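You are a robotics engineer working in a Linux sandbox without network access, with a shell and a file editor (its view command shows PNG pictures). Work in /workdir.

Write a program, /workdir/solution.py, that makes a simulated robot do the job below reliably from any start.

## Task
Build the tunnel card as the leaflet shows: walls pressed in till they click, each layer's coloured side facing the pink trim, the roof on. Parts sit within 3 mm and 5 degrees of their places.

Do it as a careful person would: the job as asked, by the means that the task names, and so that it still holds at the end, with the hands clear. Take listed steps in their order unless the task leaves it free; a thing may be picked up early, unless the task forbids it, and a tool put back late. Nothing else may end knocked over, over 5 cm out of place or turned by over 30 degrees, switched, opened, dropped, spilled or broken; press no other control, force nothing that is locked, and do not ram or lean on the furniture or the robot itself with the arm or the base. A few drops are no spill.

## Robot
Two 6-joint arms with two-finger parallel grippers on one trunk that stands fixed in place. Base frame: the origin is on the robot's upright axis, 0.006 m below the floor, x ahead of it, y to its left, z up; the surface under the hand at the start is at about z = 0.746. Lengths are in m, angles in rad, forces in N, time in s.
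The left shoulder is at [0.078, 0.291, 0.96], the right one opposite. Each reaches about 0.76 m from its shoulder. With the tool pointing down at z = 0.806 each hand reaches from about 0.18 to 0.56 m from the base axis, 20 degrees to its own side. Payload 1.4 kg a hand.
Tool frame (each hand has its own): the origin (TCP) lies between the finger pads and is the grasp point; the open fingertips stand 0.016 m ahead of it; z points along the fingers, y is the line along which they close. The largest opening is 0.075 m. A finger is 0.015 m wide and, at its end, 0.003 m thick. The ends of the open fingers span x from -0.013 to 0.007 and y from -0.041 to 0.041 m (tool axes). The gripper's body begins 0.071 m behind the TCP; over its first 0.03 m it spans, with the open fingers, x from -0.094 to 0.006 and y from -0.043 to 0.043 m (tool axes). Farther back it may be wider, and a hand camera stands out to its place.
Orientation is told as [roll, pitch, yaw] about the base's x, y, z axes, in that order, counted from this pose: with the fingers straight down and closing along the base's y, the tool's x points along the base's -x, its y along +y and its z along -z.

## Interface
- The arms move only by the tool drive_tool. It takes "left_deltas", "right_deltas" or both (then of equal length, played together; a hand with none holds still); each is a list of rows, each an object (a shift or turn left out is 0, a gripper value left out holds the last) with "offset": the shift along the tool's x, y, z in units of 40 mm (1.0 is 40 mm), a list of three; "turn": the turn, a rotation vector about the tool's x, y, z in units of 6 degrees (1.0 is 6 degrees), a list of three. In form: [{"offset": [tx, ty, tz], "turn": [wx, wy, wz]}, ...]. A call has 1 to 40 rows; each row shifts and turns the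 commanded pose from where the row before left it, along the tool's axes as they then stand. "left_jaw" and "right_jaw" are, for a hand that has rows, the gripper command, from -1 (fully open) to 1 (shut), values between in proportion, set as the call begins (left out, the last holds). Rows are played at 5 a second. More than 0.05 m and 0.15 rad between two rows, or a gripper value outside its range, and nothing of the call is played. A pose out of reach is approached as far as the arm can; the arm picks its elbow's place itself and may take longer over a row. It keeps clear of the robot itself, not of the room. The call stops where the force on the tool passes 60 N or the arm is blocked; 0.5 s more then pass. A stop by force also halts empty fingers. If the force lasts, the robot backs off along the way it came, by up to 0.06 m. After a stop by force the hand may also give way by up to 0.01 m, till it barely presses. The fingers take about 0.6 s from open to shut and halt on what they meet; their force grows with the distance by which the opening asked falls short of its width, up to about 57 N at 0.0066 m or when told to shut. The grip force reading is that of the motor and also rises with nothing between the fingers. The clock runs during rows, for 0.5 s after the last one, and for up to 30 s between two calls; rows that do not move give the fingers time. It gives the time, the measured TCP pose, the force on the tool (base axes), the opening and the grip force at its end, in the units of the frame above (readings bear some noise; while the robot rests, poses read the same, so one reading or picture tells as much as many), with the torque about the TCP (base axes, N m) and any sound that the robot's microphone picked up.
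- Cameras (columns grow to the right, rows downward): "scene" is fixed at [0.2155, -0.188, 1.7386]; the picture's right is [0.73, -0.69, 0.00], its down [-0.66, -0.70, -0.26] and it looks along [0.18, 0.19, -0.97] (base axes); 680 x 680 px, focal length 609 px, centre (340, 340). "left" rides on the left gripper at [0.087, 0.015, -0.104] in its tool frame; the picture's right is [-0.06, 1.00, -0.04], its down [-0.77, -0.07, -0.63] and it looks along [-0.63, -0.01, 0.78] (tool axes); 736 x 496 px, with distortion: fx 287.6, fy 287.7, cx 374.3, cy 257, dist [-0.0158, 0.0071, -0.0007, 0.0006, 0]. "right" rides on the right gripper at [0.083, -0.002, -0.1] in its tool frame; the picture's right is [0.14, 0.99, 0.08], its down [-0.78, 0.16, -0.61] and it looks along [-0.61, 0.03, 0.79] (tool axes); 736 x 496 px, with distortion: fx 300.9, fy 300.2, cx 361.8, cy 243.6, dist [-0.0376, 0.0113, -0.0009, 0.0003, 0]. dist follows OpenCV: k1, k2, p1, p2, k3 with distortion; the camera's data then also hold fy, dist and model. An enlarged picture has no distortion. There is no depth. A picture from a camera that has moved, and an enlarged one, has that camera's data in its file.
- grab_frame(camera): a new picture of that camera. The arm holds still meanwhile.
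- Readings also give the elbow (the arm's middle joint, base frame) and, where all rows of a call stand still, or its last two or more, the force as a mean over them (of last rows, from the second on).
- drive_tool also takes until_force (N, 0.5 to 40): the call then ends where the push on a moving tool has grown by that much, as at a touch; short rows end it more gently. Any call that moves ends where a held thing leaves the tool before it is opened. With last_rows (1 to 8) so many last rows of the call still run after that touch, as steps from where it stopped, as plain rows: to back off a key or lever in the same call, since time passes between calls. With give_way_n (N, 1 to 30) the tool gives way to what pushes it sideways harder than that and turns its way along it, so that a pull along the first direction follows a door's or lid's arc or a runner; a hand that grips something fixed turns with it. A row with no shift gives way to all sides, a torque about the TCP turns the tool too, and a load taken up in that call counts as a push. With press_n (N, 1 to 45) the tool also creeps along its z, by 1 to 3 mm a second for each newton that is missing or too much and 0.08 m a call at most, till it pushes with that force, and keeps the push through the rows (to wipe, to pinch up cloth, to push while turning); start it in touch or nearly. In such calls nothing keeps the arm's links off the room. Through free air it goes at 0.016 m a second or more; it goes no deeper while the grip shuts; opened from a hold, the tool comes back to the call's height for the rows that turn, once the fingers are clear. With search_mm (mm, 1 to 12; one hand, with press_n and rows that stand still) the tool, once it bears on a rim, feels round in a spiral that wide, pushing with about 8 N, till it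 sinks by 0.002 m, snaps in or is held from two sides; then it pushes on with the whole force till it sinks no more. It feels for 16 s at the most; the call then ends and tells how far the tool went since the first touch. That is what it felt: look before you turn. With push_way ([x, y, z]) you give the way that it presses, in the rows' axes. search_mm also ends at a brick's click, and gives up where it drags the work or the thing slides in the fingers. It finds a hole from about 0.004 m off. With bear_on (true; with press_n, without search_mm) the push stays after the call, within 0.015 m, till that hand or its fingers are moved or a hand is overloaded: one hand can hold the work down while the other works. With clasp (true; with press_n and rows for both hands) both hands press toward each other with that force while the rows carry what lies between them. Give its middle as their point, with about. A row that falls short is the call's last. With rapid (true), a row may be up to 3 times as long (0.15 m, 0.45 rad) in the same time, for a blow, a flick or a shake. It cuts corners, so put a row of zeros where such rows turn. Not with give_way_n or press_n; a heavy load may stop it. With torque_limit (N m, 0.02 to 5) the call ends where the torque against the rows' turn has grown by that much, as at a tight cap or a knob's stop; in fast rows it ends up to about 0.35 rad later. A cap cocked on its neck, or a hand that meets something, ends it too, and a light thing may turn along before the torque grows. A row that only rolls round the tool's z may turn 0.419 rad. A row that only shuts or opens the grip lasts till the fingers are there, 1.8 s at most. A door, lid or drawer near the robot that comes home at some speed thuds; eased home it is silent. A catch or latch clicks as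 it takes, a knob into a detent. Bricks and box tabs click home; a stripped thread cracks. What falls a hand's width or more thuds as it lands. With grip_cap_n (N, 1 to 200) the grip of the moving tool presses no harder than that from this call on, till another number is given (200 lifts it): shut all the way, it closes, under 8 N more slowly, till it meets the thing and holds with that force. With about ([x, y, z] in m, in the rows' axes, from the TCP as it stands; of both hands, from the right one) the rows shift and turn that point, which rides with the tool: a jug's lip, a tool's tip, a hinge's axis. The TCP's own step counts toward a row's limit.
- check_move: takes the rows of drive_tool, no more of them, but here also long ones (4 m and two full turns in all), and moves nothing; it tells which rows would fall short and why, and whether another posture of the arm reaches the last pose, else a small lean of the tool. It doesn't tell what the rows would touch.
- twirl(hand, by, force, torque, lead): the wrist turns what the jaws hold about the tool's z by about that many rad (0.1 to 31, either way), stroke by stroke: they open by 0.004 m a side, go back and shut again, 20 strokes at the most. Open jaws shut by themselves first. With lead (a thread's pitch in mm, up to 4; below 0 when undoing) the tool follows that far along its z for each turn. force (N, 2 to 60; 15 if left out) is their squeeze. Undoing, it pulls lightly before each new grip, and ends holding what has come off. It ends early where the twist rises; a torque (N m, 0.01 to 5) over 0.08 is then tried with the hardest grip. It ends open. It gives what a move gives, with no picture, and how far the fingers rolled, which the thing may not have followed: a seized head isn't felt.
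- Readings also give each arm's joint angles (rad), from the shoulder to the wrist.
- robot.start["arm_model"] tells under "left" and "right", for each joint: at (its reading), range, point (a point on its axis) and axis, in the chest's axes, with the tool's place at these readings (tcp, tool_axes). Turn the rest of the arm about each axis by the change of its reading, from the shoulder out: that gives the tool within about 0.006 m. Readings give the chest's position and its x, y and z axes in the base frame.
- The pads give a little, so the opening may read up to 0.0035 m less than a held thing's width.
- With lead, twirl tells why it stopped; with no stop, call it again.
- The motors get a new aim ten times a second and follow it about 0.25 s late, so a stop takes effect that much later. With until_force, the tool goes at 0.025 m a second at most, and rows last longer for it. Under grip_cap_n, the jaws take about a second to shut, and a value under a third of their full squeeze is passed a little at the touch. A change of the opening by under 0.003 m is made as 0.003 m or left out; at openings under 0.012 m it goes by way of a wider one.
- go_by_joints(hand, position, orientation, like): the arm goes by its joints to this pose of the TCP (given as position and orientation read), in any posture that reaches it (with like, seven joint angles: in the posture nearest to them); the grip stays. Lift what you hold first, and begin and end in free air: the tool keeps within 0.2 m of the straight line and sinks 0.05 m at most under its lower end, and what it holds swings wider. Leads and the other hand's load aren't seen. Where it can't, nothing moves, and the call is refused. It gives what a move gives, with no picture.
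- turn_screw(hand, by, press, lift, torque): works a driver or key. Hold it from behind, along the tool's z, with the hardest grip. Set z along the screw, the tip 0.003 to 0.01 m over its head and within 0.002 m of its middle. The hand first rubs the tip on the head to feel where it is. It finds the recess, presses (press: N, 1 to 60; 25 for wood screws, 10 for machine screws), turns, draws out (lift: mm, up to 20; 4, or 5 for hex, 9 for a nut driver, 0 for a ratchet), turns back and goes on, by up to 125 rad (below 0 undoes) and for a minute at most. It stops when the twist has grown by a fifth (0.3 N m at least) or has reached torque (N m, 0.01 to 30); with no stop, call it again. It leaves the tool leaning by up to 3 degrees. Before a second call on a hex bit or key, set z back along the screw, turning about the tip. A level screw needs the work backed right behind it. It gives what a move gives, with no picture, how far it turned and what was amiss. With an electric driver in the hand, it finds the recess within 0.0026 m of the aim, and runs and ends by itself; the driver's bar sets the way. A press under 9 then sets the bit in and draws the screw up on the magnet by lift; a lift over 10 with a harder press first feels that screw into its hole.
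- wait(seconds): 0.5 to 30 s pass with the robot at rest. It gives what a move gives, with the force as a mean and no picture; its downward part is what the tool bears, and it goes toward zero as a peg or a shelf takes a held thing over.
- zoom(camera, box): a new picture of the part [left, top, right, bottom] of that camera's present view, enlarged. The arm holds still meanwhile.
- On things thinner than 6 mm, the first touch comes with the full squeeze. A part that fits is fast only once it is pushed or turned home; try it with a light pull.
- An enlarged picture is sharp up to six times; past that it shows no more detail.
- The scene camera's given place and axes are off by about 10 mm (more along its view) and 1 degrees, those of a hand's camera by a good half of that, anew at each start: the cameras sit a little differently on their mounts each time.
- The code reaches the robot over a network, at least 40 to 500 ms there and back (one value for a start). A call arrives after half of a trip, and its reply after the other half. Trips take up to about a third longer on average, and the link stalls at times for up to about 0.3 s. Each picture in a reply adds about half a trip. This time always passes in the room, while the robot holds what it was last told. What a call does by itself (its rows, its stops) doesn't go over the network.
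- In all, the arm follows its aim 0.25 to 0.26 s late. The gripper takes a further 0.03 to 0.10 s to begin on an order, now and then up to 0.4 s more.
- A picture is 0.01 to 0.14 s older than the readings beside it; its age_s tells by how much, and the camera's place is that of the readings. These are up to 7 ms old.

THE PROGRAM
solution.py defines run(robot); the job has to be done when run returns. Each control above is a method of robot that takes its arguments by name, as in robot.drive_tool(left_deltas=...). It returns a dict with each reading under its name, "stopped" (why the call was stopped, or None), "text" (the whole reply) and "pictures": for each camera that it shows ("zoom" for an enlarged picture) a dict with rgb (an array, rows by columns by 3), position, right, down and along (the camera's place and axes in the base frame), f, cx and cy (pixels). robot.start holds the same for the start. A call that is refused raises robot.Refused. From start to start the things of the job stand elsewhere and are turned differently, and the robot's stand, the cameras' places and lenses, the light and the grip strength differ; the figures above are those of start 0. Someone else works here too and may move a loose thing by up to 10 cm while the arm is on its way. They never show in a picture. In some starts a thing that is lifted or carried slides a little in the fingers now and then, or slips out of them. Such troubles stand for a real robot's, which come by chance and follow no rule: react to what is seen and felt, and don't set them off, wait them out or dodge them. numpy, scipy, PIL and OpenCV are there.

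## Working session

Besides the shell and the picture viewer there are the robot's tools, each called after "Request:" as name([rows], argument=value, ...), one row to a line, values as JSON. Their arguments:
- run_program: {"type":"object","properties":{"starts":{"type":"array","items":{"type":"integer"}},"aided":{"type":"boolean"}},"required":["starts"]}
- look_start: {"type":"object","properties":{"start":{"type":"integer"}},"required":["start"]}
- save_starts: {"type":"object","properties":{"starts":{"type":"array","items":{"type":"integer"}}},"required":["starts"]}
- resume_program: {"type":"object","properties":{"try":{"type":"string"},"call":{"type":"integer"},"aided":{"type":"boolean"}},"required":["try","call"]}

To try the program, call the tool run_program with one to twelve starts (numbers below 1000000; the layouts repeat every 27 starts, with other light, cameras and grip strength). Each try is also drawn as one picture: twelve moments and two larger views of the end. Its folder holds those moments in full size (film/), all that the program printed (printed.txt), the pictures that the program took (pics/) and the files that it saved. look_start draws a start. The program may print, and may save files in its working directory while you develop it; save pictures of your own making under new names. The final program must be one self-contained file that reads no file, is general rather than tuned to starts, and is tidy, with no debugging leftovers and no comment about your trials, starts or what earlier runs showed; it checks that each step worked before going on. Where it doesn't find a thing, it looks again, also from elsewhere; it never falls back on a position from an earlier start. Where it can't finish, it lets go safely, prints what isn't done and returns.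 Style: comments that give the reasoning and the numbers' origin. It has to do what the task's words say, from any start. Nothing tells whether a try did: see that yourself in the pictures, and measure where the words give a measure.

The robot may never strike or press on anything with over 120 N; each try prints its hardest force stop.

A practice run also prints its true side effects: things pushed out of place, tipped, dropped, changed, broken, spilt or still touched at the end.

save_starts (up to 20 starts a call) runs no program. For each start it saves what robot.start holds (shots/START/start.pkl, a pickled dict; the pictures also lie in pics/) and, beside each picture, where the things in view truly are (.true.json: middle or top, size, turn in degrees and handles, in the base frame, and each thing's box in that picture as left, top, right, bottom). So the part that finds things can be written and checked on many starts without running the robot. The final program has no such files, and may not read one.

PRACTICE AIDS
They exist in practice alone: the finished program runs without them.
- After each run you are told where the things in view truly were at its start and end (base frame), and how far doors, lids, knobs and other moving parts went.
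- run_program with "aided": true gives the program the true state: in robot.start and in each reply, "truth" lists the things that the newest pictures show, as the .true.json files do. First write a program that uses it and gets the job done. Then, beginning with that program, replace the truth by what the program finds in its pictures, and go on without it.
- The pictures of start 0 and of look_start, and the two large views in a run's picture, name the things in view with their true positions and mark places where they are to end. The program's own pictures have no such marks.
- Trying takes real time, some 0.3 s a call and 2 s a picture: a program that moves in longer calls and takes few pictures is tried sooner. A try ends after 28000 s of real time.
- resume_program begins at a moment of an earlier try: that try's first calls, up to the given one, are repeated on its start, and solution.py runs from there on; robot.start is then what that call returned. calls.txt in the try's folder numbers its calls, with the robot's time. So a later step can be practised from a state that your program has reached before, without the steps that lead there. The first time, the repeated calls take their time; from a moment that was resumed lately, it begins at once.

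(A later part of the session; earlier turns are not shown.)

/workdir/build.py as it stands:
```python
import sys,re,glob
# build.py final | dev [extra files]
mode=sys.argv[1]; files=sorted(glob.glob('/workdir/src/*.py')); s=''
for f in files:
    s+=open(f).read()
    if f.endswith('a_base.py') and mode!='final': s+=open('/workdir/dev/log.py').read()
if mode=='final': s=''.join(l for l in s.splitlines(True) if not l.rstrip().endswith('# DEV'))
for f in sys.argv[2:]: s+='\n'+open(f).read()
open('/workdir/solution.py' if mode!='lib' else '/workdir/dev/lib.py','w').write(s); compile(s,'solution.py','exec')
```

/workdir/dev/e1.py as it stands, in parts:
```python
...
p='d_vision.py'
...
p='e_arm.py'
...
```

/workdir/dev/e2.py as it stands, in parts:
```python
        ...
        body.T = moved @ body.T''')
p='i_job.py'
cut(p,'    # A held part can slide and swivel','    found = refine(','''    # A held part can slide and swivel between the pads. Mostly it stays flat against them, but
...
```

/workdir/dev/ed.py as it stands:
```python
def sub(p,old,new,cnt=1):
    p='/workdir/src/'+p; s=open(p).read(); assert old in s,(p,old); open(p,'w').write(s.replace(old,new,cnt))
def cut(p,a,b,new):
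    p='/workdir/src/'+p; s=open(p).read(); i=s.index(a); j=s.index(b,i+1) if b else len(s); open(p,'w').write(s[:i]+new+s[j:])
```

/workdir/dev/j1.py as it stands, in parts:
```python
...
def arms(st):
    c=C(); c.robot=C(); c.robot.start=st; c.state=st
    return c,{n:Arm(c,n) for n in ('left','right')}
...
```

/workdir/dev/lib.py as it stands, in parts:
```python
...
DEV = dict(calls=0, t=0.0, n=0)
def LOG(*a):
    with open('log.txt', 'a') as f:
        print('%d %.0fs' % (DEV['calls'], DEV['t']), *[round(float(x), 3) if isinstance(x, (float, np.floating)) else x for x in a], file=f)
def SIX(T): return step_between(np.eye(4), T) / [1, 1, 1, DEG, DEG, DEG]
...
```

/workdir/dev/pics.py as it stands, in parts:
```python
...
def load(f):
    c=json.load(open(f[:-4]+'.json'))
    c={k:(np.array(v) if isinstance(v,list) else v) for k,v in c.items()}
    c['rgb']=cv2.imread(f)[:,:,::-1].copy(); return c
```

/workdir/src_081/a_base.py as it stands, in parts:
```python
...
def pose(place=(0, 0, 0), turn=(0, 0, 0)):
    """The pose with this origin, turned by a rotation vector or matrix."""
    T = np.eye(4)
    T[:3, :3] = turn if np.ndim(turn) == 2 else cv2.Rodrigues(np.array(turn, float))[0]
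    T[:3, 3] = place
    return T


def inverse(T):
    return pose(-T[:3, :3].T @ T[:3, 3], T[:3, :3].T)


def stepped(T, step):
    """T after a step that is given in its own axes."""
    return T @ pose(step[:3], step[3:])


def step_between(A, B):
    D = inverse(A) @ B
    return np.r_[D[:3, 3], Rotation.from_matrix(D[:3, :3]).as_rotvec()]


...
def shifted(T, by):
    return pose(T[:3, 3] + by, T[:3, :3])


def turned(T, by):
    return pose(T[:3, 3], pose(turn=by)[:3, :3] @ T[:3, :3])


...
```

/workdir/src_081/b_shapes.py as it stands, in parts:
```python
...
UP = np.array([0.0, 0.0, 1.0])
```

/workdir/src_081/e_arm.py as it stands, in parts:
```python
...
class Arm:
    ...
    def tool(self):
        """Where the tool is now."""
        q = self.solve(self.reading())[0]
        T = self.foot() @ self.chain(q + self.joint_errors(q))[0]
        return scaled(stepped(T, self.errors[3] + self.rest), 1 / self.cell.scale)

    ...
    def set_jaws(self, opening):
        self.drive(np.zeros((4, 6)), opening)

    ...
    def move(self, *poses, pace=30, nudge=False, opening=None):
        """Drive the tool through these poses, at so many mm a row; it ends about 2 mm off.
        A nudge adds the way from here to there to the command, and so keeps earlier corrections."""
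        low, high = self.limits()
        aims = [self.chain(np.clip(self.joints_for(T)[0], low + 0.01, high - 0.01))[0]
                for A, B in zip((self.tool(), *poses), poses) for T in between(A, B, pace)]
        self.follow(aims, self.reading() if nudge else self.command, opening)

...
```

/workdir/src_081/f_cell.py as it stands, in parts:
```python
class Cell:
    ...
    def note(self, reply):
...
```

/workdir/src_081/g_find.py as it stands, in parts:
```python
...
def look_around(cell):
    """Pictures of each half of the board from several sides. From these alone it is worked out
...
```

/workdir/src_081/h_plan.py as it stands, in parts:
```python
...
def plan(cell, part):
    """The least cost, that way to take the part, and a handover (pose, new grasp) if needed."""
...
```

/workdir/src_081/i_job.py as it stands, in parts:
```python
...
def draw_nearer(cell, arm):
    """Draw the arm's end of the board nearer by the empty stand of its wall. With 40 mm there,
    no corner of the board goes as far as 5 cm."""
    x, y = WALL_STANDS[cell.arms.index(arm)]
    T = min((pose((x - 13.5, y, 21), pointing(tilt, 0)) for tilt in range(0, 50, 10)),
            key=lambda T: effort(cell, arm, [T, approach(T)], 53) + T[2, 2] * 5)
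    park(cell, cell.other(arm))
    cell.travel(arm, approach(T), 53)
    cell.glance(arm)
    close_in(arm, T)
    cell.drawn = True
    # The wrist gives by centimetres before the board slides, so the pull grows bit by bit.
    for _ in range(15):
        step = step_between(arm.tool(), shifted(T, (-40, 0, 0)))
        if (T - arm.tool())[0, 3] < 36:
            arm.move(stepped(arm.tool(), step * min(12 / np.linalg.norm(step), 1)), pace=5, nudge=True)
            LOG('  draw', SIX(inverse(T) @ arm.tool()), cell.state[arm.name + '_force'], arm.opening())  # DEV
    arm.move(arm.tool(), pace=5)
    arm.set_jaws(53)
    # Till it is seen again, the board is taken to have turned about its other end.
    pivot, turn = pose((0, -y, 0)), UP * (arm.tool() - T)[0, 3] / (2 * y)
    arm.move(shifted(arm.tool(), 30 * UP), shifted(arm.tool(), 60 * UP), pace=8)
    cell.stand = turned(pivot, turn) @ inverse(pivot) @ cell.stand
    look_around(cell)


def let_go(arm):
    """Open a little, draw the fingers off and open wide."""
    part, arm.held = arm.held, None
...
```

```bash
cd /workdir && python3 - <<'E'
import pickle, numpy as np
for run,a,b in (('081_start155',388,410),('081_start153',172,190),('065_start128',326,342)):
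    f=open(f'runs/{run}/calls.pkl','rb'); print(run)
    while True:
        try: c=pickle.load(f)
        except EOFError: break
        if a<=c[0]<=b:
            t=c[3].get('truth',[]); t=t['things'] if isinstance(t,dict) else t
            s=' | '.join('%s %s y%.1f'%(x['name'][:14],[round(v*1000) for v in x['centre']],x['yaw']) for x in t if 'board' in x['name'] or 'base' in x['name'])
            side='left' if 'left_deltas' in c[2] else 'right'
            rows=c[2].get(side+'_deltas',[])
            tot=np.sum([r['offset']+r['turn'] for r in rows],0)*[40,40,40,6,6,6] if rows else ''
            print(c[0],c[1][:5],np.round(tot,1) if rows else '',c[3].get(side+'_position'),c[3].get(side+'_force'),c[3].get(side+'_wrist_torque'),s)
E
```

```text
081_start155
388 grab_  None None None tunnel card ba [488, -57, 761] y-87.0 | blue project b [487, -57, 760] y-87.0
389 drive [-1.1 -0.9 58.9  0.2  0.2 -0. ] [0.4529, -0.3692, 0.7751] [-0.3, 0.8, 2.5] [0.02, 0.04, 0.03] tunnel card ba [488, -57, 761] y-87.0 | blue project b [487, -57, 760] y-87.0
390 drive [ 0.   0.5  1.   0.4 -0.1 -0.1] [0.453, -0.3686, 0.7738] [1.0, -0.3, 1.1] [0.04, 0.04, 0.05] tunnel card ba [488, -57, 761] y-87.0 | blue project b [487, -57, 760] y-87.0
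391 drive [0. 0. 0. 0. 0. 0.] [0.4523, -0.3691, 0.7733] [-0.7, 1.0, 1.1] [-0.07, -0.03, 0.0] tunnel card ba [488, -57, 761] y-87.0 | blue project b [487, -57, 760] y-87.0
392 drive [11.9  0.5  0.2 -0.   0.   0. ] [0.4457, -0.3693, 0.7735] [9.7, -1.9, 1.7] [0.39, 0.81, -0.17] tunnel card ba [485, -57, 761] y-87.0 | blue project b [484, -57, 760] y-87.0
393 drive [12.   0.4  0.1 -0.1  0.4 -0.1] [0.4336, -0.3691, 0.7729] [-9.8, 1.6, 1.1] [-0.18, -0.89, -0.23] tunnel card ba [479, -58, 761] y-88.0 | blue project b [478, -58, 760] y-88.0
394 drive [12.  -0.2 -0.3 -0.1  0.7 -0.6] [0.4284, -0.3697, 0.7733] [9.7, -1.2, 2.6] [0.18, 0.64, -0.38] tunnel card ba [476, -58, 761] y-89.0 | blue project b [475, -58, 760] y-88.0
395 drive [12.  -0.  -0.2 -0.1  1.2 -1. ] [0.421, -0.3705, 0.7731] [10.8, 0.4, 2.2] [-0.01, 0.49, -0.6] tunnel card ba [472, -59, 761] y-89.0 | blue project b [471, -59, 760] y-89.0
396 drive [ 7.7  0.3 -0.5 -0.1  1.8 -1.8] [0.42, -0.3697, 0.7731] [4.1, 1.4, 0.8] [0.04, -0.24, -0.8] tunnel card ba [472, -59, 761] y-89.0 | blue project b [471, -59, 760] y-89.0
397 drive [ 6.8 -0.6 -0.5 -0.2  1.6 -1.6] [0.4195, -0.3702, 0.7729] [4.4, 1.9, 1.9] [-0.19, -0.65, -0.99] tunnel card ba [472, -59, 761] y-89.0 | blue project b [471, -59, 760] y-89.0
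398 drive [ 6.2 -0.1 -0.7 -0.2  1.4 -1.6] [0.4189, -0.3706, 0.773] [9.1, 0.8, 1.5] [-0.1, -0.23, -1.3] tunnel card ba [472, -59, 761] y-89.0 | blue project b [470, -59, 760] y-89.0
399 drive [ 5.6  0.3 -0.5 -0.2  1.2 -1.6] [0.4182, -0.3707, 0.773] [5.0, 3.1, 1.2] [-0.34, -0.63, -1.5] tunnel card ba [471, -59, 761] y-89.0 | blue project b [470, -59, 760] y-89.0
400 drive [ 4.9  0.3 -0.5 -0.1  1.  -1.4] [0.403, -0.3751, 0.7736] [1.3, -0.1, -3.3] [-0.03, -0.8, -1.19] tunnel card ba [437, -63, 761] y-86.0 | blue project b [436, -63, 760] y-86.0
401 drive [-28.5  -4.7   2.8   1.5  -7.    7.4] [0.4053, -0.3747, 0.7739] [6.7, -3.5, 1.0] [0.52, 0.52, -0.22] tunnel card ba [437, -63, 761] y-86.0 | blue project b [436, -63, 760] y-86.0
402 drive [0. 0. 0. 0. 0. 0.] [0.4049, -0.3746, 0.7742] [-4.4, 0.6, 0.8] [-0.03, -0.03, -0.09] tunnel card ba [437, -63, 761] y-86.0 | blue project b [436, -63, 760] y-86.0
403 drive [  1.4   0.5 -59.8  -0.   -0.    0.4] [0.405, -0.3752, 0.8317] [0.9, -0.9, -2.5] [0.0, -0.04, 0.01] tunnel card ba [437, -63, 761] y-86.0 | blue project b [436, -63, 760] y-86.0
404 drive [ 0. -0.  0. -0.  0.  0.] [0.2667, 0.3011, 0.9897] [2.4, -0.5, -0.4] [-0.01, -0.04, 0.03] tunnel card ba [437, -63, 761] y-86.0 | blue project b [436, -63, 760] y-86.0
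405 drive [ 102.8  115.1 -156.9   -1.7  -12.6  -25. ] [0.2688, -0.2991, 0.9904] [-1.0, -0.2, -2.1] [-0.05, -0.04, -0.04] tunnel card ba [437, -63, 761] y-86.0 | blue project b [436, -63, 760] y-86.0
406 drive [-148.8 -148.4   -2.6    0.2   -4.1    1.2] [0.3158, 0.1005, 1.0233] [-3.6, 4.0, -3.2] [-0.06, 0.02, -0.04] tunnel card ba [437, -63, 761] y-86.0 | blue project b [436, -63, 760] y-86.0
407 grab_  None None None tunnel card ba [437, -63, 761] y-86.0 | blue project b [436, -63, 760] y-86.0
408 drive [-16.4  33.2  23.1  -5.8   9.6 -34.9] [0.3453, 0.1259, 1.0016] [-3.0, 1.2, -1.7] [-0.04, 0.01, -0.01] tunnel card ba [437, -63, 761] y-86.0 | blue project b [436, -63, 760] y-86.0
409 grab_  None None None tunnel card ba [437, -63, 761] y-86.0 | blue project b [436, -63, 760] y-86.0
410 drive [-19.7  -7.5  62.6  18.2 -17.4  68.2] [0.369, 0.0993, 0.9442] [-0.5, 0.4, -1.2] [0.07, 0.03, 0.04] tunnel card ba [437, -63, 761] y-86.0 | blue project b [436, -63, 760] y-86.0
081_start153
172 grab_  None None None blue project b [520, 73, 760] y-85.0 | tunnel card ba [522, 72, 761] y-86.0
173 drive [ 3.5 -1.7 57.9 -0.1  0.2 -0.1] [0.5005, 0.3745, 0.7759] [-0.9, 0.2, 2.8] [-0.06, 0.02, -0.03] blue project b [520, 73, 760] y-85.0 | tunnel card ba [522, 72, 761] y-86.0
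174 drive [ 0.9  0.4  1.7 -0.3  0.2 -0.1] [0.4997, 0.3748, 0.774] [1.4, 0.0, 2.0] [-0.03, 0.06, -0.05] blue project b [520, 73, 760] y-85.0 | tunnel card ba [522, 72, 761] y-86.0
175 drive [0. 0. 0. 0. 0. 0.] [0.4998, 0.3757, 0.7733] [8.3, -0.1, 1.6] [0.02, 0.34, 0.0] blue project b [520, 73, 760] y-85.0 | tunnel card ba [522, 72, 761] y-86.0
176 drive [11.6 -0.6 -0.5 -0.   0.   0. ] [0.4977, 0.3749, 0.7731] [10.8, 2.0, 3.6] [-0.24, 0.43, 0.05] blue project b [520, 73, 760] y-85.0 | tunnel card ba [522, 72, 761] y-86.0
177 drive [11.6 -0.4 -0.9  0.1  0.6  0. ] [0.4937, 0.375, 0.7733] [6.0, 1.1, 2.4] [0.06, -0.12, 0.04] blue project b [518, 73, 760] y-84.0 | tunnel card ba [520, 71, 761] y-86.0
178 drive [11.6 -0.5 -1.1  0.1  1.2  0.1] [0.4866, 0.3734, 0.7734] [9.7, 0.2, 0.9] [-0.09, 0.17, 0.11] blue project b [514, 72, 760] y-84.0 | tunnel card ba [516, 71, 761] y-85.0
179 drive [11.7 -0.  -1.1  0.2  1.5  0.4] [0.4797, 0.374, 0.7734] [1.9, -0.5, 0.6] [0.21, -0.32, 0.31] blue project b [510, 72, 760] y-83.0 | tunnel card ba [513, 70, 761] y-85.0
180 drive [11.7 -0.7 -1.   0.2  1.9  0.8] [0.4736, 0.3723, 0.7732] [10.1, 0.7, 1.1] [0.05, -0.27, 0.47] blue project b [507, 71, 760] y-83.0 | tunnel card ba [509, 69, 761] y-84.0
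181 drive [11.7  0.2 -1.   0.2  2.3  1.5] [0.4556, 0.3691, 0.7735] [0.5, -0.6, -4.5] [0.21, -0.58, 0.89] blue project b [495, 70, 760] y-82.0 | tunnel card ba [498, 68, 761] y-83.0
182 drive [-26.8  -0.8   1.7  -0.4  -6.1  -5.2] [0.4573, 0.3688, 0.773] [1.1, 1.4, 0.7] [-0.2, -0.41, 0.18] blue project b [495, 70, 760] y-82.0 | tunnel card ba [497, 68, 761] y-83.0
183 drive [0. 0. 0. 0. 0. 0.] [0.457, 0.3685, 0.773] [-3.1, 0.8, 0.6] [0.0, -0.06, 0.02] blue project b [495, 70, 760] y-82.0 | tunnel card ba [497, 68, 761] y-83.0
184 drive [ -3.   -0.5 -56.8  -0.   -0.4  -0.3] [0.4582, 0.3685, 0.8287] [0.8, -0.3, -2.2] [0.0, -0.03, -0.01] blue project b [495, 70, 760] y-82.0 | tunnel card ba [497, 68, 761] y-83.0
185 drive [ 135.6  -95.3 -176.2    3.1  -11.6   37.5] [0.2856, 0.3023, 0.9905] [3.3, -0.4, 2.4] [0.04, -0.01, 0.02] tunnel card ba [497, 68, 761] y-83.0 | blue project b [495, 70, 760] y-82.0
186 drive [ 0.2 -0.   0.1  0.   0.  -0. ] [0.2901, -0.2908, 0.9892] [2.7, 1.1, 2.0] [0.03, -0.01, -0.03] tunnel card ba [497, 68, 761] y-83.0 | blue project b [495, 70, 760] y-82.0
187 drive [-112.8  -89.5   -8.8   -0.4   -4.6   -9.1] [0.3379, 0.1707, 1.0261] [-4.1, 1.9, -4.1] [-0.07, -0.05, -0.05] tunnel card ba [497, 68, 761] y-83.0 | blue project b [495, 70, 760] y-82.0
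188 grab_  None None None tunnel card ba [497, 68, 761] y-83.0 | blue project b [495, 70, 760] y-82.0
189 drive [-52.   70.   36.5  -5.5   9.5 -28.7] [0.4098, 0.2284, 1.0016] [-5.9, 1.6, -3.4] [-0.04, -0.04, -0.04] tunnel card ba [497, 68, 761] y-83.0 | blue project b [495, 70, 760] y-82.0
190 grab_  None None None tunnel card ba [497, 68, 761] y-83.0 | blue project b [495, 70, 760] y-82.0
065_start128
326 drive [-0.1 -2.3 58.6  0.3  0.1  0.2] [0.4533, -0.3695, 0.7749] [-0.9, 0.7, 1.9] [0.03, 0.03, 0.0] blue project b [487, -57, 760] y-87.0 | tunnel card ba [490, -56, 761] y-86.0
327 drive [0.4 0.3 1.1 0.  0.1 0.2] [0.4524, -0.3691, 0.7732] [-4.0, 0.4, 1.2] [-0.01, 0.01, 0.04] blue project b [487, -57, 760] y-87.0 | tunnel card ba [490, -56, 761] y-86.0
328 drive [0. 0. 0. 0. 0. 0.] [0.4524, -0.3695, 0.7733] [0.4, 0.0, 1.6] [-0.1, 0.06, -0.02] blue project b [487, -57, 760] y-87.0 | tunnel card ba [490, -56, 761] y-86.0
329 drive [11.9  0.4  0.3 -0.   0.   0.1] [0.4502, -0.3696, 0.7727] [9.0, -1.1, 4.1] [0.28, 0.34, -0.12] blue project b [487, -57, 760] y-87.0 | tunnel card ba [490, -56, 761] y-86.0
330 drive [12.   0.4 -0.3 -0.1  0.7  0. ] [0.4491, -0.3705, 0.7724] [10.0, 0.0, 3.9] [0.08, 0.33, -0.06] blue project b [487, -57, 760] y-87.0 | tunnel card ba [490, -56, 761] y-86.0
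331 drive [12.   0.7 -0.7 -0.1  1.3  0. ] [0.4444, -0.3706, 0.7721] [11.2, 0.0, 0.8] [0.09, 0.14, -0.08] blue project b [485, -57, 760] y-87.0 | tunnel card ba [488, -56, 761] y-86.0
332 drive [12.   0.6 -1.  -0.1  1.7 -0.1] [0.4383, -0.3709, 0.7725] [9.7, 0.8, -1.0] [-0.11, -0.27, -0.14] blue project b [482, -57, 760] y-87.0 | tunnel card ba [484, -56, 761] y-87.0
333 drive [12.   0.6 -0.8 -0.2  2.  -0.4] [0.4291, -0.3707, 0.7726] [9.9, 1.6, -0.1] [-0.33, -0.49, -0.23] blue project b [476, -57, 760] y-88.0 | tunnel card ba [479, -56, 761] y-88.0
334 drive [12.1  0.3 -0.7 -0.2  2.4 -1.1] [0.4063, -0.3691, 0.7739] [0.2, 2.9, -4.5] [-0.42, -0.48, -0.65] blue project b [462, -58, 760] y-90.0 | tunnel card ba [465, -57, 761] y-89.0
335 drive [-26.3  -0.5   2.3   0.5  -6.2   4. ] [0.4084, -0.3679, 0.7738] [2.2, -0.8, -1.4] [0.13, -0.31, -0.04] blue project b [462, -58, 760] y-90.0 | tunnel card ba [465, -57, 761] y-89.0
336 drive [0. 0. 0. 0. 0. 0.] [0.4074, -0.3683, 0.7746] [-4.3, 1.3, 0.7] [0.03, -0.05, 0.01] blue project b [462, -58, 760] y-90.0 | tunnel card ba [465, -57, 761] y-89.0
337 drive [  2.1   1.9 -59.8  -0.2  -0.1   0.2] [0.4066, -0.3683, 0.8333] [-0.3, -0.3, -2.7] [0.01, -0.01, 0.05] tunnel card ba [465, -57, 761] y-89.0 | blue project b [462, -58, 760] y-90.0
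338 drive [ 0.1 -0.   0.  -0.   0.  -0. ] [0.2701, 0.3001, 0.9901] [2.5, -0.2, 0.6] [-0.02, -0.02, 0.04] tunnel card ba [465, -57, 761] y-89.0 | blue project b [462, -58, 760] y-90.0
339 drive [ 111.4  105.6 -155.8   -1.3  -12.2  -29.7] [0.2661, -0.2996, 0.988] [0.3, -0.3, -2.5] [-0.01, -0.03, -0.07] tunnel card ba [465, -57, 761] y-89.0 | blue project b [462, -58, 760] y-90.0
340 drive [-1.609e+02 -1.604e+02  2.600e+00  1.000e-01 -4.200e+00  9.000e-01] [0.3205, 0.0838, 1.0221] [-3.9, 3.0, -3.2] [-0.04, -0.01, -0.06] tunnel card ba [465, -57, 761] y-89.0 | blue project b [462, -58, 760] y-90.0
341 grab_  None None None tunnel card ba [465, -57, 761] y-89.0 | blue project b [462, -58, 760] y-90.0
342 drive [-45.8  60.3  33.3  -5.4   8.3 -30.9] [0.3913, 0.1214, 0.9945] [-7.7, 3.7, -2.6] [-0.05, -0.05, 0.01] tunnel card ba [465, -57, 761] y-89.0 | blue project b [462, -58, 760] y-90.0
```

```bash
cd /workdir && cat dev/ed.py dev/resume.py; cat dev/x1.py | head -40; grep -n "WALL_STANDS" src/*.py | head -3; cat src/a_base.py
```

```text
def sub(p,old,new,cnt=1):
    p='/workdir/src/'+p; s=open(p).read(); assert old in s,(p,old); open(p,'w').write(s.replace(old,new,cnt))
def cut(p,a,b,new):
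    p='/workdir/src/'+p; s=open(p).read(); i=s.index(a); j=s.index(b,i+1) if b else len(s); open(p,'w').write(s[:i]+new+s[j:])
# resume.py RUN CALL exp.py : solution.py = dev build + state before call CALL+1 + exp.py's trial(cell)
from snap import *
import base64,zlib,truth
run=rundir(sys.argv[1]); call=int(sys.argv[2]); s=dict(records(run+'/states.pkl'))[call]
pics={c:load(run+'/pics/000_%s.png'%c) for c in ('left','right','scene')}
for d in pics.values(): d['rgb']=d['rgb']*0
blob=base64.b64encode(zlib.compress(pickle.dumps((s,pics,truth.start(0)['arm_model'])))).decode()
open('/tmp/res.py','w').write(open(sys.argv[3]).read()+'''
def run(robot):
    import base64, zlib
    s, pics, model = pickle.loads(zlib.decompress(base64.b64decode("%s")))
    robot = Spy(robot); robot.start = dict(robot.start, pictures=pics, arm_model=model); DEV['calls'] = %d
    cell = DEV['cell'] = Cell(robot); RESTORE(cell, s)
    try: trial(cell)
    except Exception: LOG(traceback.format_exc()); print(traceback.format_exc()[-300:])
'''%(blob,call))
subprocess.run(['python3','/workdir/build.py','dev','/tmp/res.py'])
NAME='pink'; STEP=(0,0,0,0.03,0,0)
def tb(cell):
    t = cell.state.get('truth', []); t = t['things'] if isinstance(t, dict) else t
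    return [([round(v * 1000) for v in x['centre']], x['tilt']) for x in t if 'base' in x['name'] or NAME in x['name']]
def trial(cell):
    part = [p for p in cell.parts if NAME in p.name][0]; arm = part.arm; arm.held = part
    step = np.array(STEP, float)
    for i in range(4):
        P = part.T
        arm.move(*[shifted(stepped(P, s * step), z * UP) @ inverse(arm.grip) for s, z in ((0, 3), (-1, 4), (1, 5), (0, 5.5))], pace=10, nudge=True)
        print(tb(cell))
src/c_kit.py:20:WALL_STANDS = [(20, 315), (-40, -315)]
src/c_kit.py:34:    blocks += [(*c, 20, 10) for stand in WALL_STANDS for c in oblong(*stand, 27, 23)]
src/g_find.py:75:             for name, stand in zip(("left wall", "right wall"), WALL_STANDS)]
from collections import namedtuple
from functools import lru_cache
from itertools import permutations, product

import cv2
import numpy as np
from scipy.linalg import block_diag
from scipy.spatial.distance import cdist
from scipy.spatial.transform import Rotation

DEG = np.pi / 180


# ---------------------------------------------------------------------------------------------
# Poses are 4 x 4 matrices. A "step" is six numbers: a shift and a rotation vector.
# ---------------------------------------------------------------------------------------------

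def pose(place=(0, 0, 0), turn=(0, 0, 0)):
    """The pose with this origin, turned by a rotation vector or matrix."""
    T = np.eye(4)
    T[:3, :3] = turn if np.ndim(turn) == 2 else cv2.Rodrigues(np.array(turn, float))[0]
    T[:3, 3] = place
    return T


def inverse(T):
    return pose(-T[:3, :3].T @ T[:3, 3], T[:3, :3].T)


def stepped(T, step):
    """T after a step that is given in its own axes."""
    return T @ pose(step[:3], step[3:])


def step_between(A, B):
    D = inverse(A) @ B
    return np.r_[D[:3, 3], Rotation.from_matrix(D[:3, :3]).as_rotvec()]


def motion(frame, point):
    """The matrix that turns a small step of a frame into shift and turn of a point riding on it."""
    R = frame[:3, :3]
    return np.block([[R, np.cross(R.T, point - frame[:3, 3]).T], [np.zeros((3, 3)), R]])


def between(A, B, pace):
    """Poses on the straight way from A to B, B included; 4 mrad count as one millimetre."""
    step = step_between(A, B)
    count = int(max(np.linalg.norm(step[:3]), 250 * np.linalg.norm(step[3:])) / pace) + 1
    return [stepped(A, step * (i + 1) / count) for i in range(count)]


def scaled(T, factor):
    return pose(T[:3, 3] * factor, T[:3, :3])


def shifted(T, by):
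    return pose(T[:3, 3] + by, T[:3, :3])


def turned(T, by):
    return pose(T[:3, 3], pose(turn=by)[:3, :3] @ T[:3, :3])


def carry(T, points):
    return np.asarray(points) @ T[:3, :3].T + T[:3, 3]


def unit(v):
    return v / np.maximum(np.linalg.norm(v, axis=-1, keepdims=True), 1e-12)
```

```bash
cd /workdir/dev && cat > e.py <<'E'
from ed import *
cut('i_job.py','''    cell.drawn = True
''','''    look_around(cell)
''','''    cell.drawn = True
    start, pivot = arm.tool(), pose((0, -y, 0))

    def swing(mm):
        return turned(pivot, UP * mm / (2 * y)) @ inverse(pivot)

    # The wrist gives by centimetres before the board slides, so the pull grows bit by bit.
    for _ in range(10):
        step = step_between(arm.tool(), swing(40) @ start)
        if (start - arm.tool())[0, 3] < 34:
            step *= min(10 / np.linalg.norm(step), 1)
            arm.move(stepped(arm.tool(), step), pace=5, nudge=True)
            LOG('  draw', SIX(inverse(start) @ arm.tool()), cell.state[arm.name + '_force'], cell.state[arm.name + '_wrist_torque'])  # DEV
    arm.move(arm.tool(), pace=5)
    arm.set_jaws(53)
    cell.stand = inverse(swing((start - arm.tool())[0, 3])) @ cell.stand
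    arm.move(shifted(arm.tool(), 30 * UP), shifted(arm.tool(), 60 * UP), pace=8)
''')
sub('i_job.py','''    """Draw the arm's end of the board nearer by the empty stand of its wall. With 40 mm there,
    no corner of the board goes as far as 5 cm."""''','''    """Draw the arm's end of the board nearer by the empty stand of its wall. The hand swings
    about the board's other end, which thus stays put; the middle moves 2 of the 5 cm allowed."""''')
E
python3 e.py && cat > x2.py <<'E'
def tb(cell):
    t = cell.state.get('truth', []); t = t['things'] if isinstance(t, dict) else t
    return [([round(v * 1000) for v in x['centre']], x['yaw']) for x in t if 'board' in x['name']]
def trial(cell):
    part = [p for p in cell.parts if not p.placed][0]
    cell.note(cell.robot.wait(seconds=0.5))
    print(part.name, plan(cell, part)[0], tb(cell))
    draw_nearer(cell, cell.arms[int(part.T[1, 3] < 0)])
    print(plan(cell, part)[0], tb(cell))
E
cd ..; for r in 081_155 081_153 081_149 070_128; do echo $r; f=runs/${r/_/_start}/log.txt; n=$(grep -n "  draw" $f | head -1 | cut -d: -f1); sed -n "$((n-12)),$((n))p" $f | grep -E "plan|PLACED" | cut -c1-100; done
```

```text
081_155
385 553s PLACED cream layer 0.948 [-0.06  0.61  0.09 -0.07  0.02 -0.06] base [-0.78 -0.17 -0.35] bow
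385 553s plan roof 18.286 right (-13 62 18|t40 to-0)
081_153
169 248s PLACED orange layer 0.848 [ 0.63 -0.36  0.25  0.   -0.24 -0.13] base [ 0.21 -1.87 -1.4 ] bo
169 248s plan purple layer 14.063 left (0 -34 81|t50 to-90)
081_149
158 218s PLACED orange layer 0.962 [-0.31  0.22  0.43  0.01 -0.06 -0.09] base [-2.84 -0.22 -0.2 ] bo
070_128
417 625s PLACED cream layer 0.872 [-0.17 -0.09  0.09  0.04 -0.21 -0.28] base [-1.18  0.4   0.25] bow
417 625s plan roof 17.493 right (-13 62 18|t40 to-0)
```

```bash
cd /workdir/dev && OMP_NUM_THREADS=1 python3 resume.py 081_155 385 x2.py && echo ok
```

```text
ok
```

Request:
resume_program(try="runs/081_start155", call=385, aided=true)

```text
start 155: the program ran to its end; ended at 624 s after 39 calls; force stops 0; side effects: none; picture: runs/082_start155/film.png
truly, at the start (base frame, m): orange sky layer middle [0.419, -0.248, 0.799], turned -87.0 degrees; purple hill layer middle [0.565, 0.135, 0.792], turned -87.0 degrees; teal tree layer middle [0.393, 0.125, 0.794], turned -87.0 degrees; pink tulip layer middle [0.503, -0.243, 0.798], turned -87.0 degrees; cream window layer middle [0.478, 0.13, 0.8], turned -87.0 degrees; tunnel card roof middle [0.593, -0.267, 0.769], turned -87.0 degrees; white grooved wall middle [0.489, 0.254, 0.807], turned 93.0 degrees; white grooved wall middle [0.466, -0.369, 0.807], turned 93.0 degrees; tunnel card base middle [0.489, -0.057, 0.761], turned -87.0 degrees; blue project board middle [0.487, -0.057, 0.76], turned -87.0 degrees
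truly, at the end (base frame, m): orange sky layer middle [0.497, -0.056, 0.811], turned -90.0 degrees; purple hill layer middle [0.487, -0.056, 0.804], turned -90.0 degrees; teal tree layer middle [0.477, -0.056, 0.806], turned -90.0 degrees; pink tulip layer middle [0.468, -0.056, 0.81], turned -90.0 degrees; cream window layer middle [0.458, -0.056, 0.812], turned -90.0 degrees; tunnel card roof middle [0.564, -0.272, 0.769], turned -89.0 degrees; white grooved wall middle [0.477, 0.006, 0.811], turned 90.0 degrees; white grooved wall middle [0.478, -0.118, 0.811], turned 90.0 degrees; tunnel card base middle [0.47, -0.056, 0.761], turned -90.0 degrees; blue project board middle [0.468, -0.056, 0.76], turned -89.0 degrees
roof 18.28595114023512 [([487, -57, 760], -87.0)]
9.041069133163049 [([468, -56, 760], -89.0)]
```

```bash
cd /workdir && grep "  draw" runs/082_start155/log.txt | sed -E 's/ +/ /g'; cd dev && OMP_NUM_THREADS=1 python3 resume.py 081_153 169 x2.py && echo ok
```

```text
393 571s draw [ 5.69 -0.01 -0.18 0.04 -0.53 0.4 ] [9.7, -2.6, 1.6] [0.28, 0.64, 0.07]
394 572s draw [14.64 0.96 -0.03 0.03 -0.67 1.09] [9.4, -1.6, 1.8] [0.18, 0.66, 0.13]
395 573s draw [22.92 2.83 0.02 0.14 -0.8 1.6 ] [9.8, -1.7, 1.5] [0.44, 0.65, 0.15]
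396 575s draw [31.18 3.26 -0. 0.13 -0.83 2.41] [9.2, -2.1, 2.1] [0.27, 0.66, 0.18]
397 576s draw [36.44 3.12 0.09 0.13 -0.84 2.98] [3.7, -0.3, 2.7] [-0.12, -0.54, 0.31]
ok
```

Request:
resume_program(try="runs/081_start153", call=169, aided=true)

```text
start 153: the program ran to its end; ended at 322 s after 40 calls; force stops 0; side effects: none; picture: runs/083_start153/film.png
truly, at the start (base frame, m): orange sky layer middle [0.459, -0.114, 0.798], turned -85.0 degrees; purple hill layer middle [0.588, 0.261, 0.791], turned -85.0 degrees; teal tree layer middle [0.423, 0.246, 0.794], turned -85.0 degrees; pink tulip layer middle [0.541, -0.106, 0.797], turned -85.0 degrees; cream window layer middle [0.502, 0.253, 0.799], turned -85.0 degrees; tunnel card roof middle [0.625, -0.15, 0.769], turned 97.0 degrees; white grooved wall middle [0.511, 0.373, 0.806], turned 95.0 degrees; white grooved wall middle [0.524, -0.204, 0.806], turned 82.0 degrees; tunnel card base middle [0.521, 0.073, 0.761], turned -85.0 degrees; blue project board middle [0.519, 0.073, 0.76], turned -85.0 degrees
truly, at the end (base frame, m): orange sky layer middle [0.531, 0.07, 0.81], turned -83.0 degrees; purple hill layer middle [0.56, 0.259, 0.791], turned -82.0 degrees; teal tree layer middle [0.395, 0.236, 0.794], turned -82.0 degrees; pink tulip layer middle [0.532, -0.11, 0.797], turned -82.0 degrees; cream window layer middle [0.475, 0.247, 0.799], turned -82.0 degrees; tunnel card roof middle [0.619, -0.149, 0.769], turned 99.0 degrees; white grooved wall middle [0.506, 0.127, 0.809], turned 97.0 degrees; white grooved wall middle [0.52, 0.008, 0.809], turned 97.0 degrees; tunnel card base middle [0.505, 0.067, 0.761], turned -83.0 degrees; blue project board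 middle [0.503, 0.069, 0.76], turned -82.0 degrees
purple layer 14.06276461799965 [([520, 73, 760], -85.0)]
5.274116393524288 [([503, 69, 760], -82.0)]
```

```bash
cd /workdir && cat src/b_shapes.py src/c_kit.py src/g_find.py
```

```text
class Shape:
    """A rigid part as its sharp edges (to match with pictures) and boxes (what it hides)."""

    def __init__(self):
        self.edges, self.boxes = [], []

    def edge(self, a, b, side_a, side_b, line=False):
        """An edge with the normals of the two faces that meet in it; or a printed thin line.
        The last column is, for one of many parallel edges, how far along x the next one lies."""
        self.edges.append(np.r_[a, b, side_a, side_b, line, 0])

    def prism(self, outline, low, high, axis=2, ends=(0, 1), sides=True):
        """Edges of an outline (anticlockwise round material) drawn out along an axis."""
        def lift(p, h):
            return np.roll([p[0], p[1], h], axis + 1)
        outline = np.array(outline, float)
        run = unit(np.roll(outline, -1, 0) - outline)
        out = [lift((d[1], -d[0]), 0) for d in run]
        for i, (p, q) in enumerate(zip(outline, np.roll(outline, -1, 0))):
            for end in ends:
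                h = (low, high)[end]
                self.edge(lift(p, h), lift(q, h), out[i], lift((0, 0), 2 * end - 1))
            if sides and out[i] @ out[i - 1] < 0.75:
                self.edge(lift(p, low), lift(p, high), out[i], out[i - 1])

    def box(self, x, y, dx, dy, low, high):
        self.boxes.append([x - dx / 2, y - dy / 2, low, x + dx / 2, y + dy / 2, high])

    def done(self):
        self.edges, self.boxes = np.array(self.edges), np.array(self.boxes)
        # Points on the edges of the box round it, to keep it clear of things when it is carried.
        self.low, self.high = self.edges[:, :3].min(0), self.edges[:, :3].max(0)
        marks = [np.linspace(a, b, int((b - a) / 8) + 2) for a, b in zip(self.low, self.high)]
        grid = np.stack(np.meshgrid(*marks), -1).reshape(-1, 3)
        self.hull = grid[((grid == self.low) | (grid == self.high)).sum(1) >= 2]
        return self


def oblong(x, y, dx, dy):
    return np.array([[-1, -1], [1, -1], [1, 1], [-1, 1]]) * [dx / 2, dy / 2] + [x, y]


UP = np.array([0.0, 0.0, 1.0])


# ---------------------------------------------------------------------------------------------
# The kit, as measured in close-up pictures. Board axes: the origin is the middle of the blue
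# top, x points away from the pink trim, y to the robot's left, z up. Kits differ in size but
# not in proportion, so lengths on the board are in the kit's own millimetres (a grid square
# is 20); how long these are is found from the arms' motion.
# ---------------------------------------------------------------------------------------------

BASE_TOP, SLOT_FLOOR, SLOT_X, SLOT_Y = 12, 4, 10, 63      # slots of 51 x 13 for walls of 50 x 12
WALL_HEIGHT, GROOVE_PITCH = 105, 9.8                      # grooves 3.9 wide for layers 3 thick
LAYER_WIDTH, LAYER_HEIGHT = 121, 90
ROOF_POCKET = 6                                           # how far the roof sinks over the walls
# The leaflet's order, from the rearmost groove forward: name, window and the colour of the band
# along the top of the front (red, green, blue).
LAYERS = [("orange", None, (183, 115, 93)), ("purple", "frame", (90, 66, 136)),
          ("teal", "frame", (32, 94, 99)), ("pink", "frame", (154, 62, 101)),
          ("cream", "oval", (152, 147, 143))]
LAYER_STANDS = [(-85, 190), (0, 190), (90, 190), (-80, -190), (5, -190)]
WALL_STANDS = [(20, 315), (-40, -315)]
ROOF_STAND = (95, -220, 8)
TABLE = -8


def board_shape():
    """The board with its grid and the stands for the parts."""
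    s = Shape()
    s.prism(oblong(0, 0, 299.4, 719.6), TABLE, 0, ends=(1,), sides=False)
    for x in range(-140, 141, 20):
        s.edge((x, -350, 0), (x, 350, 0), UP, UP, line=True)
    for y in range(-350, 351, 20):
        s.edge((-140, y, 0), (140, y, 0), UP, UP, line=True)
    blocks = [(*c, 10, 20) for stand in LAYER_STANDS for c in oblong(*stand, 14, 76)]
    blocks += [(*c, 20, 10) for stand in WALL_STANDS for c in oblong(*stand, 27, 23)]
    for block in blocks:
        s.prism(oblong(*block), 0, 17.6, ends=(1,))
        s.box(*block, 0, 18)
    for y in (-40, 40):
        s.box(ROOF_STAND[0], ROOF_STAND[1] + y, 60, 8, 0, 8)
    return s.done()


def base_shape():
    """A plate with two slots; as it is laid out, its axes are those of the board."""
    s = Shape()
    s.prism(oblong(2, 0, 84, 156), 0, BASE_TOP)
    s.edge((-23.7, -70, BASE_TOP), (-23.7, 70, BASE_TOP), UP, UP)      # the trim's straight side
    s.box(2, 0, 84, 156, 0, SLOT_FLOOR)
    for piece in ((2, 0, 84, 113), (2, 73.75, 84, 8.5), (2, -73.75, 84, 8.5),
                  (-27.75, 0, 24.5, 156), (39.75, 0, 8.5, 156)):
        s.box(*piece, 0, BASE_TOP)
    for y in (-SLOT_Y, SLOT_Y):
        for top in (SLOT_FLOOR, BASE_TOP):
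            s.prism(oblong(SLOT_X, y, 51, 13)[::-1], 0, top, ends=(1,), sides=False)
    return s.done()


def wall_shape():
    """Five grooves in either face; the origin is in the middle of its foot."""
    s = Shape()
    face = [(-25, -6)]
    for x in np.arange(-2, 3) * GROOVE_PITCH:
        face += [(x - 1.93, -6), (x - 1.93, -2), (x + 1.93, -2), (x + 1.93, -6)]
    face = np.array(face + [(25, -6)])
    s.prism(np.r_[face, -face], 0, WALL_HEIGHT)
    for edge in s.edges:
        edge[13] = 3.9 * (edge[2] != edge[5] and abs(edge[0]) < 24)
    s.box(0, 0, 50, 4, 0, WALL_HEIGHT)
    for a, b in zip(face[0::4, 0], face[1::4, 0]):
        s.box((a + b) / 2, 0, b - a, 12, 0, WALL_HEIGHT)
    return s.done()


def layer_shape(window):
    """The coloured side faces -x; the origin is in the middle of its foot."""
    s = Shape()
    y, z = LAYER_WIDTH / 2, LAYER_HEIGHT
    s.prism([(2.5 - y, 0), (y - 2.5, 0), (y, 2.5), (y, z), (-y, z), (-y, 2.5)], -1.47, 1.47, axis=0)
    s.box(0, 0, 2.94, LAYER_WIDTH, 0, z)
    if window == "oval":
        t = -np.arange(32) * np.pi / 16
        s.prism(np.c_[47 * np.cos(t), 46 + 32 * np.sin(t)], -1.47, 1.47, axis=0)
    if window == "frame":
        for x in (-1.47, 1.47):
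            for a, b in (((-44, 77), (44, 77)), ((-50.5, 50), (-50.5, 70)), ((50.5, 50), (50.5, 70))):
                s.edge((x, *a), (x, *b), (x, 0, 0), (x, 0, 0))
    return s.done()


def hanging(pinch):
    """How a layer bends that hangs by this point. Once it has been strained it stays bent by some
    degrees, each side by itself; the numbers are the likely bends 70 mm from the fingers."""
    sizes = {(1, 0): 1, (0, 1): 2.5, (2, 0): 2, (1, 1): 2, (0, 2): 2,
             (3, 0): 1, (2, 1): 1.5, (1, 2): 1.5, (0, 3): 1}
    return lambda y, z: [size * ((y - pinch[1]) / 70) ** i * ((z - pinch[2]) / 70) ** j
                         for (i, j), size in sizes.items()]


def slotted(y, z):
    """The same for a layer in its grooves: mostly it bows between them."""
    u, v = y / 60, z / 45 - 1
    bows = [1.2, 1.2 * v, u, u * v, 0.5 * v * v]
    return [(1 - u * u) * bow for bow in bows] + [0.5 * v * v, 0.7 * u * v]


def roof_shape():
    """A frame round a window; the origin is in the middle of its underside."""
    s = Shape()
    s.prism(oblong(0, 0, 59, 150), 0, 12)
    window = np.array([(20.8, 47), (20.8, -47), (17.8, -50), (-17.8, -50)])
    s.prism(np.r_[window, -window], 0, 12, sides=False)
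    for side in (-1, 1):
        s.box(side * 25.15, 0, 8.7, 150, 0, 12)
        s.box(0, side * 62.5, 59, 25, 0, 12)
    return s.done()


def finger_shape(opening):
    """The fingers' outline as their own camera sees it (tool axes, true millimetres)."""
    s = Shape()
    outline = np.array([(5.8, 22.8, -47.8), (5.6, 21.5, -44), (5.7, 8.6, -13.5), (5.5, 7.5, -10.3),
                        (5.5, 2.9, 15.5), (6, 1.8, 16.2), (4.7, 0, 16.5), (-5.2, 0, 16.5),
                        (-16.2, 0, 4.7), (-26.1, 0.6, -6.3), (-50, 2.1, -33)])
    for side in (-1, 1):
        line = (outline + [0, opening / 2, 0]) * [1, side, 1]
        for a, b in zip(line, line[1:]):
            s.edge(a, b, (1, 0, 0), (1, 0, 0))
    return s.done()


# ---------------------------------------------------------------------------------------------
# Finding the board and the parts
# ---------------------------------------------------------------------------------------------

def viewpoint(arm, target, distance, tilt, towards):
    """The tool pose from which the target is seen 20 degrees off the fingers' direction, that
    is in the middle of the half of the picture that the fingers leave free."""
    T = pose(turn=pointing(tilt, towards))
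    sight = T[:3, :3] @ (-np.sin(20 * DEG), 0, np.cos(20 * DEG))
    return shifted(T, np.array(target) - distance * sight - arm.camera(T)[:3, 3])


def look_from(cell, arm, target, distance, tilt, towards, room=25):
    """Go to the free viewpoint nearest to the one wished for, and take a picture. If the board
    is not made out in it, other viewpoints are tried."""
    beside, tried = cell.other(arm).balls(), []
    changes = cell.random.normal(size=(400, 3)) * np.linspace(0, 3, 400)[:, None]
    for change in sorted(changes, key=np.linalg.norm):
        # From more than 70 degrees to the side the layers are seen only edge on.
        wish = (distance, tilt, towards) + change * (25, 8, 12)
        T = viewpoint(arm, target, *wish[:2], np.clip(wish[2], -70, 70))
        new = len(tried) < 4 and all(np.linalg.norm(change - old) > 2 for old in tried)
        if new and arm.joints_for(T)[1] > 12 and cell.clearance(arm, T, 75, beside=beside) > room:
            cell.travel(arm, T, 75)
            view = cell.glance(arm)
            if view.sure:
                return view
            tried.append(change)
    raise Trouble(f"the {arm.name} arm finds no view of the board")


def park(cell, arm):
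    """Draw the arm back to its own side, out of the other one's way."""
    T = pose((270, 300 * arm.side, 990), pointing(10, -30 * arm.side))
    cell.travel(arm, scaled(arm.foot() @ T, 1 / cell.scale))


class Part(Body):
    """A part to be built in. place: its pose on the base. rim: how far above that place its foot
    meets the rim that it has to pass. turns: the turns that leave it looking the same."""

    def __init__(self, kind, name, stand, place):
        shape, grasps, self.rim, self.play = {
            "wall": (wall_shape(), wall_grasps(), BASE_TOP - SLOT_FLOOR, (0.5, 0.5)),
            "layer": (layer_shape(None), layer_grasps(), SLOT_FLOOR + WALL_HEIGHT - BASE_TOP, (0.45, 1.2)),
            "roof": (roof_shape(), roof_grasps(), ROOF_POCKET, (0.6, 0.6))}[kind]
        super().__init__(pose(stand), shape, name)
        self.kind, self.grasps, self.place = kind, grasps, pose(place)
        self.placed, self.clicked, self.setbacks = False, False, 0
        self.arm = self.grasp = None    # the arm that held it last, and how it meant to
        self.turns = [np.eye(4)] + [HALF_TURN] * (kind != "layer")


def look_around(cell):
    """Pictures of each half of the board from several sides. From these alone it is worked out
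    where the board lies and how the arms err."""
    cell.sightings, views = [], {}
    for arm in cell.arms:
        park(cell, arm)
    for arm in cell.arms:
        s = arm.side
        views[s] = [look_from(cell, arm, (x, y * s, 0), distance, tilt, towards * s, room)
                    for x, y, distance, tilt, towards, room in
                    ((-20, 80, 430, 15, -30, 110), (0, 200, 380, 5, 0, 90), (0, 30, 360, 25, -70, 70),
                     (0, 280, 350, 20, 20, 60), (40, 200, 340, 15, -45, 50))]
        park(cell, arm)
    return views


def survey(cell):
    """Find the board and the parts on it, and put these in the leaflet's order."""
    walls = [Part("wall", name, (*stand, 0), (SLOT_X, SLOT_Y * np.sign(stand[1]), SLOT_FLOOR))
             for name, stand in zip(("left wall", "right wall"), WALL_STANDS)]
    layers = [Part("layer", "layer", (*stand, 0), (SLOT_X, -0.3, BASE_TOP)) for stand in LAYER_STANDS]
    roof = Part("roof", "roof", ROOF_STAND, (SLOT_X, 0, SLOT_FLOOR + WALL_HEIGHT - ROOF_POCKET))
    cell.parts = walls + layers + [roof]
    for arm in cell.arms:
        # Dark fingers may not stand out from what lies behind them; then from another place.
        if not cell.calibrate_mount(arm):
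            park(cell, arm)
            cell.calibrate_mount(arm)
    views = look_around(cell)
    for part in cell.parts:
        seen = views[np.sign(part.T[1, 3])]
        if part.kind == "layer":
            still_there(cell, part, seen)
        else:
            hunt(part, seen[1:], cell.bodies(), *all_round([part.T], 50, 48 if part is roof else 18))
    # Light and cameras shift the colours, so the five are matched with the leaflet as a whole.
    faces = {layer: face_colour(cell, layer, views[1] + views[-1]) for layer in layers}
    layers = max(permutations(layers), key=lambda order: sum(
        unit(faces[layer]) @ unit(colour) for layer, (_, _, colour) in zip(order, LAYERS)))
    for groove, (layer, (name, window, _)) in enumerate(zip(layers, LAYERS)):
        LOG('colour', name, faces[layer], layer.T[:2, 3])  # DEV
        layer.name, layer.shape = name + " layer", layer_shape(window)
        layer.place[0, 3] += GROOVE_PITCH * (2 - groove)
    cell.parts = [*walls, *layers, roof]
    SNAP('survey', views[1] + views[-1], cell.bodies())  # DEV


def seek(cell, part):
    """Look for a part that is not where it was."""
    x, y = part.T[:2, 3]
    arm = cell.arms[int(y < 0)]
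    views = [look_from(cell, arm, (x, y, 0), 360, tilt, towards * arm.side, 70)
             for tilt, towards in ((5, 0), (20, 20), (20, -50))]
    part.T = shifted(levelled(part.T), 8 * UP * (part.kind == "roof"))
    # Walls and layers look alike, so the edges of the other parts are left out of the pictures.
    known = [body for body in cell.bodies() if body is not part]
    for view in views:
        points = np.vstack([carry(b.T, edge_points(b, view, known, gap=2)[0]) for b in known[1:]])
        view.cover(points, np.full(len(points), 1.5))
    found = hunt(part, views, cell.bodies(), *all_round([part.T], 100, 48))
    SNAP('hunted ' + part.name, views, cell.bodies())  # DEV
    if found < 0.6: raise ValueError('lost')  # DEV
    if found < 0.6:
        raise Trouble(f"the {part.name} is not to be found")


def face_colour(cell, layer, views):
    """The colour of the band above the layer's window, on the side towards the robot."""
    points = carry(layer.T, list(product([-1.6], range(-50, 51, 4), (82, 85))))
    samples = [np.ones((1, 3))]
    for view in views:
        at, eye = view.pixel(view.project(carry(inverse(view.T), points))), view.T[:3, 3]
        facing = unit(points - eye) @ layer.T[:3, 0] > 0.25
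        samples.append(view.rgb[at][facing & ~hidden(points, eye, cell.bodies()) & (view.usable[at] > 0)])
    return np.median(np.vstack(samples), axis=0)


def still_there(cell, part, views):
    """Measure a part anew where it was last seen at rest. A layer may lean in its stand."""
    start, results = part.T, []
    for lean in (0, -2, 2, -4, 4) if part.kind == "layer" else (0,):
        slack = ((0.4, 1.5, 0.3), (0.2, 1.5, 0.3)) if part.kind == "layer" else ((1.5, 1.5, 0.4), (0.5, 0.5, 1))
        part.expect(start @ pose(turn=(0, lean * DEG, 0)), *slack)
        results.append((locate(part, views, cell.bodies(), cell.random), part.T))
    found, part.T = best([(0.55, start)] + results)
    SNAP('there ' + part.name, views, cell.bodies())  # DEV
    return found > 0.55


def measure_tunnel(cell, views):
    """Find where the base has crept or been pushed to, with all that is built on it."""
    base, shape = cell.base, Shape()
    shape.edges, shape.boxes = list(base.shape.edges), list(base.shape.boxes)
    for part in cell.built():
        place = np.tile(part.place[:3, 3], 2)
        shape.boxes += list(part.shape.boxes + place)
        if part.kind == "wall":
            shape.edges += list(part.shape.edges + np.r_[place, np.zeros(8)])
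    tunnel = Body(base.T, shape.done(), "tunnel")
    bodies = [cell.board, tunnel] + [part for part in cell.parts if not part.placed]
    tunnel.expect(levelled(base.T), (2, 2, 0.2), (0.1, 0.1, 1))
    if locate(tunnel, views, bodies, cell.random, 0.72) < 0.5:
        SNAP('no tunnel', views, cell.bodies())  # DEV
        # In close-ups one wall would pass for the other, so only whole pictures are searched.
        if not any(view.sure for view in views):
            return
        if hunt(tunnel, views, bodies, *all_round([levelled(base.T)], 100, 30)) < 0.5:
            raise Trouble("the base is not to be seen")
    moved = tunnel.T @ inverse(base.T)
    for body in [base] + cell.built():
        body.T = moved @ body.T


def levelled(T):
    """The nearest pose that lies flat on the board."""
    return pose(T[:3, 3] * [1, 1, 0], UP * np.arctan2(T[1, 0], T[0, 0]))


def refine(cell, views, part):
    """Adjust cameras, base, walls and this part together: how they lie to each other then
    comes out to about 0.2 mm, better than where any of them is."""
    walls = [wall for wall in cell.built() if wall.kind == "wall"]
    cell.base.expect(levelled(cell.base.T), (2, 2, 0.2), (0.1, 0.1, 1))
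    for wall in walls:
        wall.expect(cell.seat(wall), 0.3, 0.3)
    for view in views:
        view.expect(view.T, 1, 0.3)
    things = [cell.base, *walls, part]
    return fit(views, cell.bodies(), [cell.board] + things, views + things, NARROW)[part]
```

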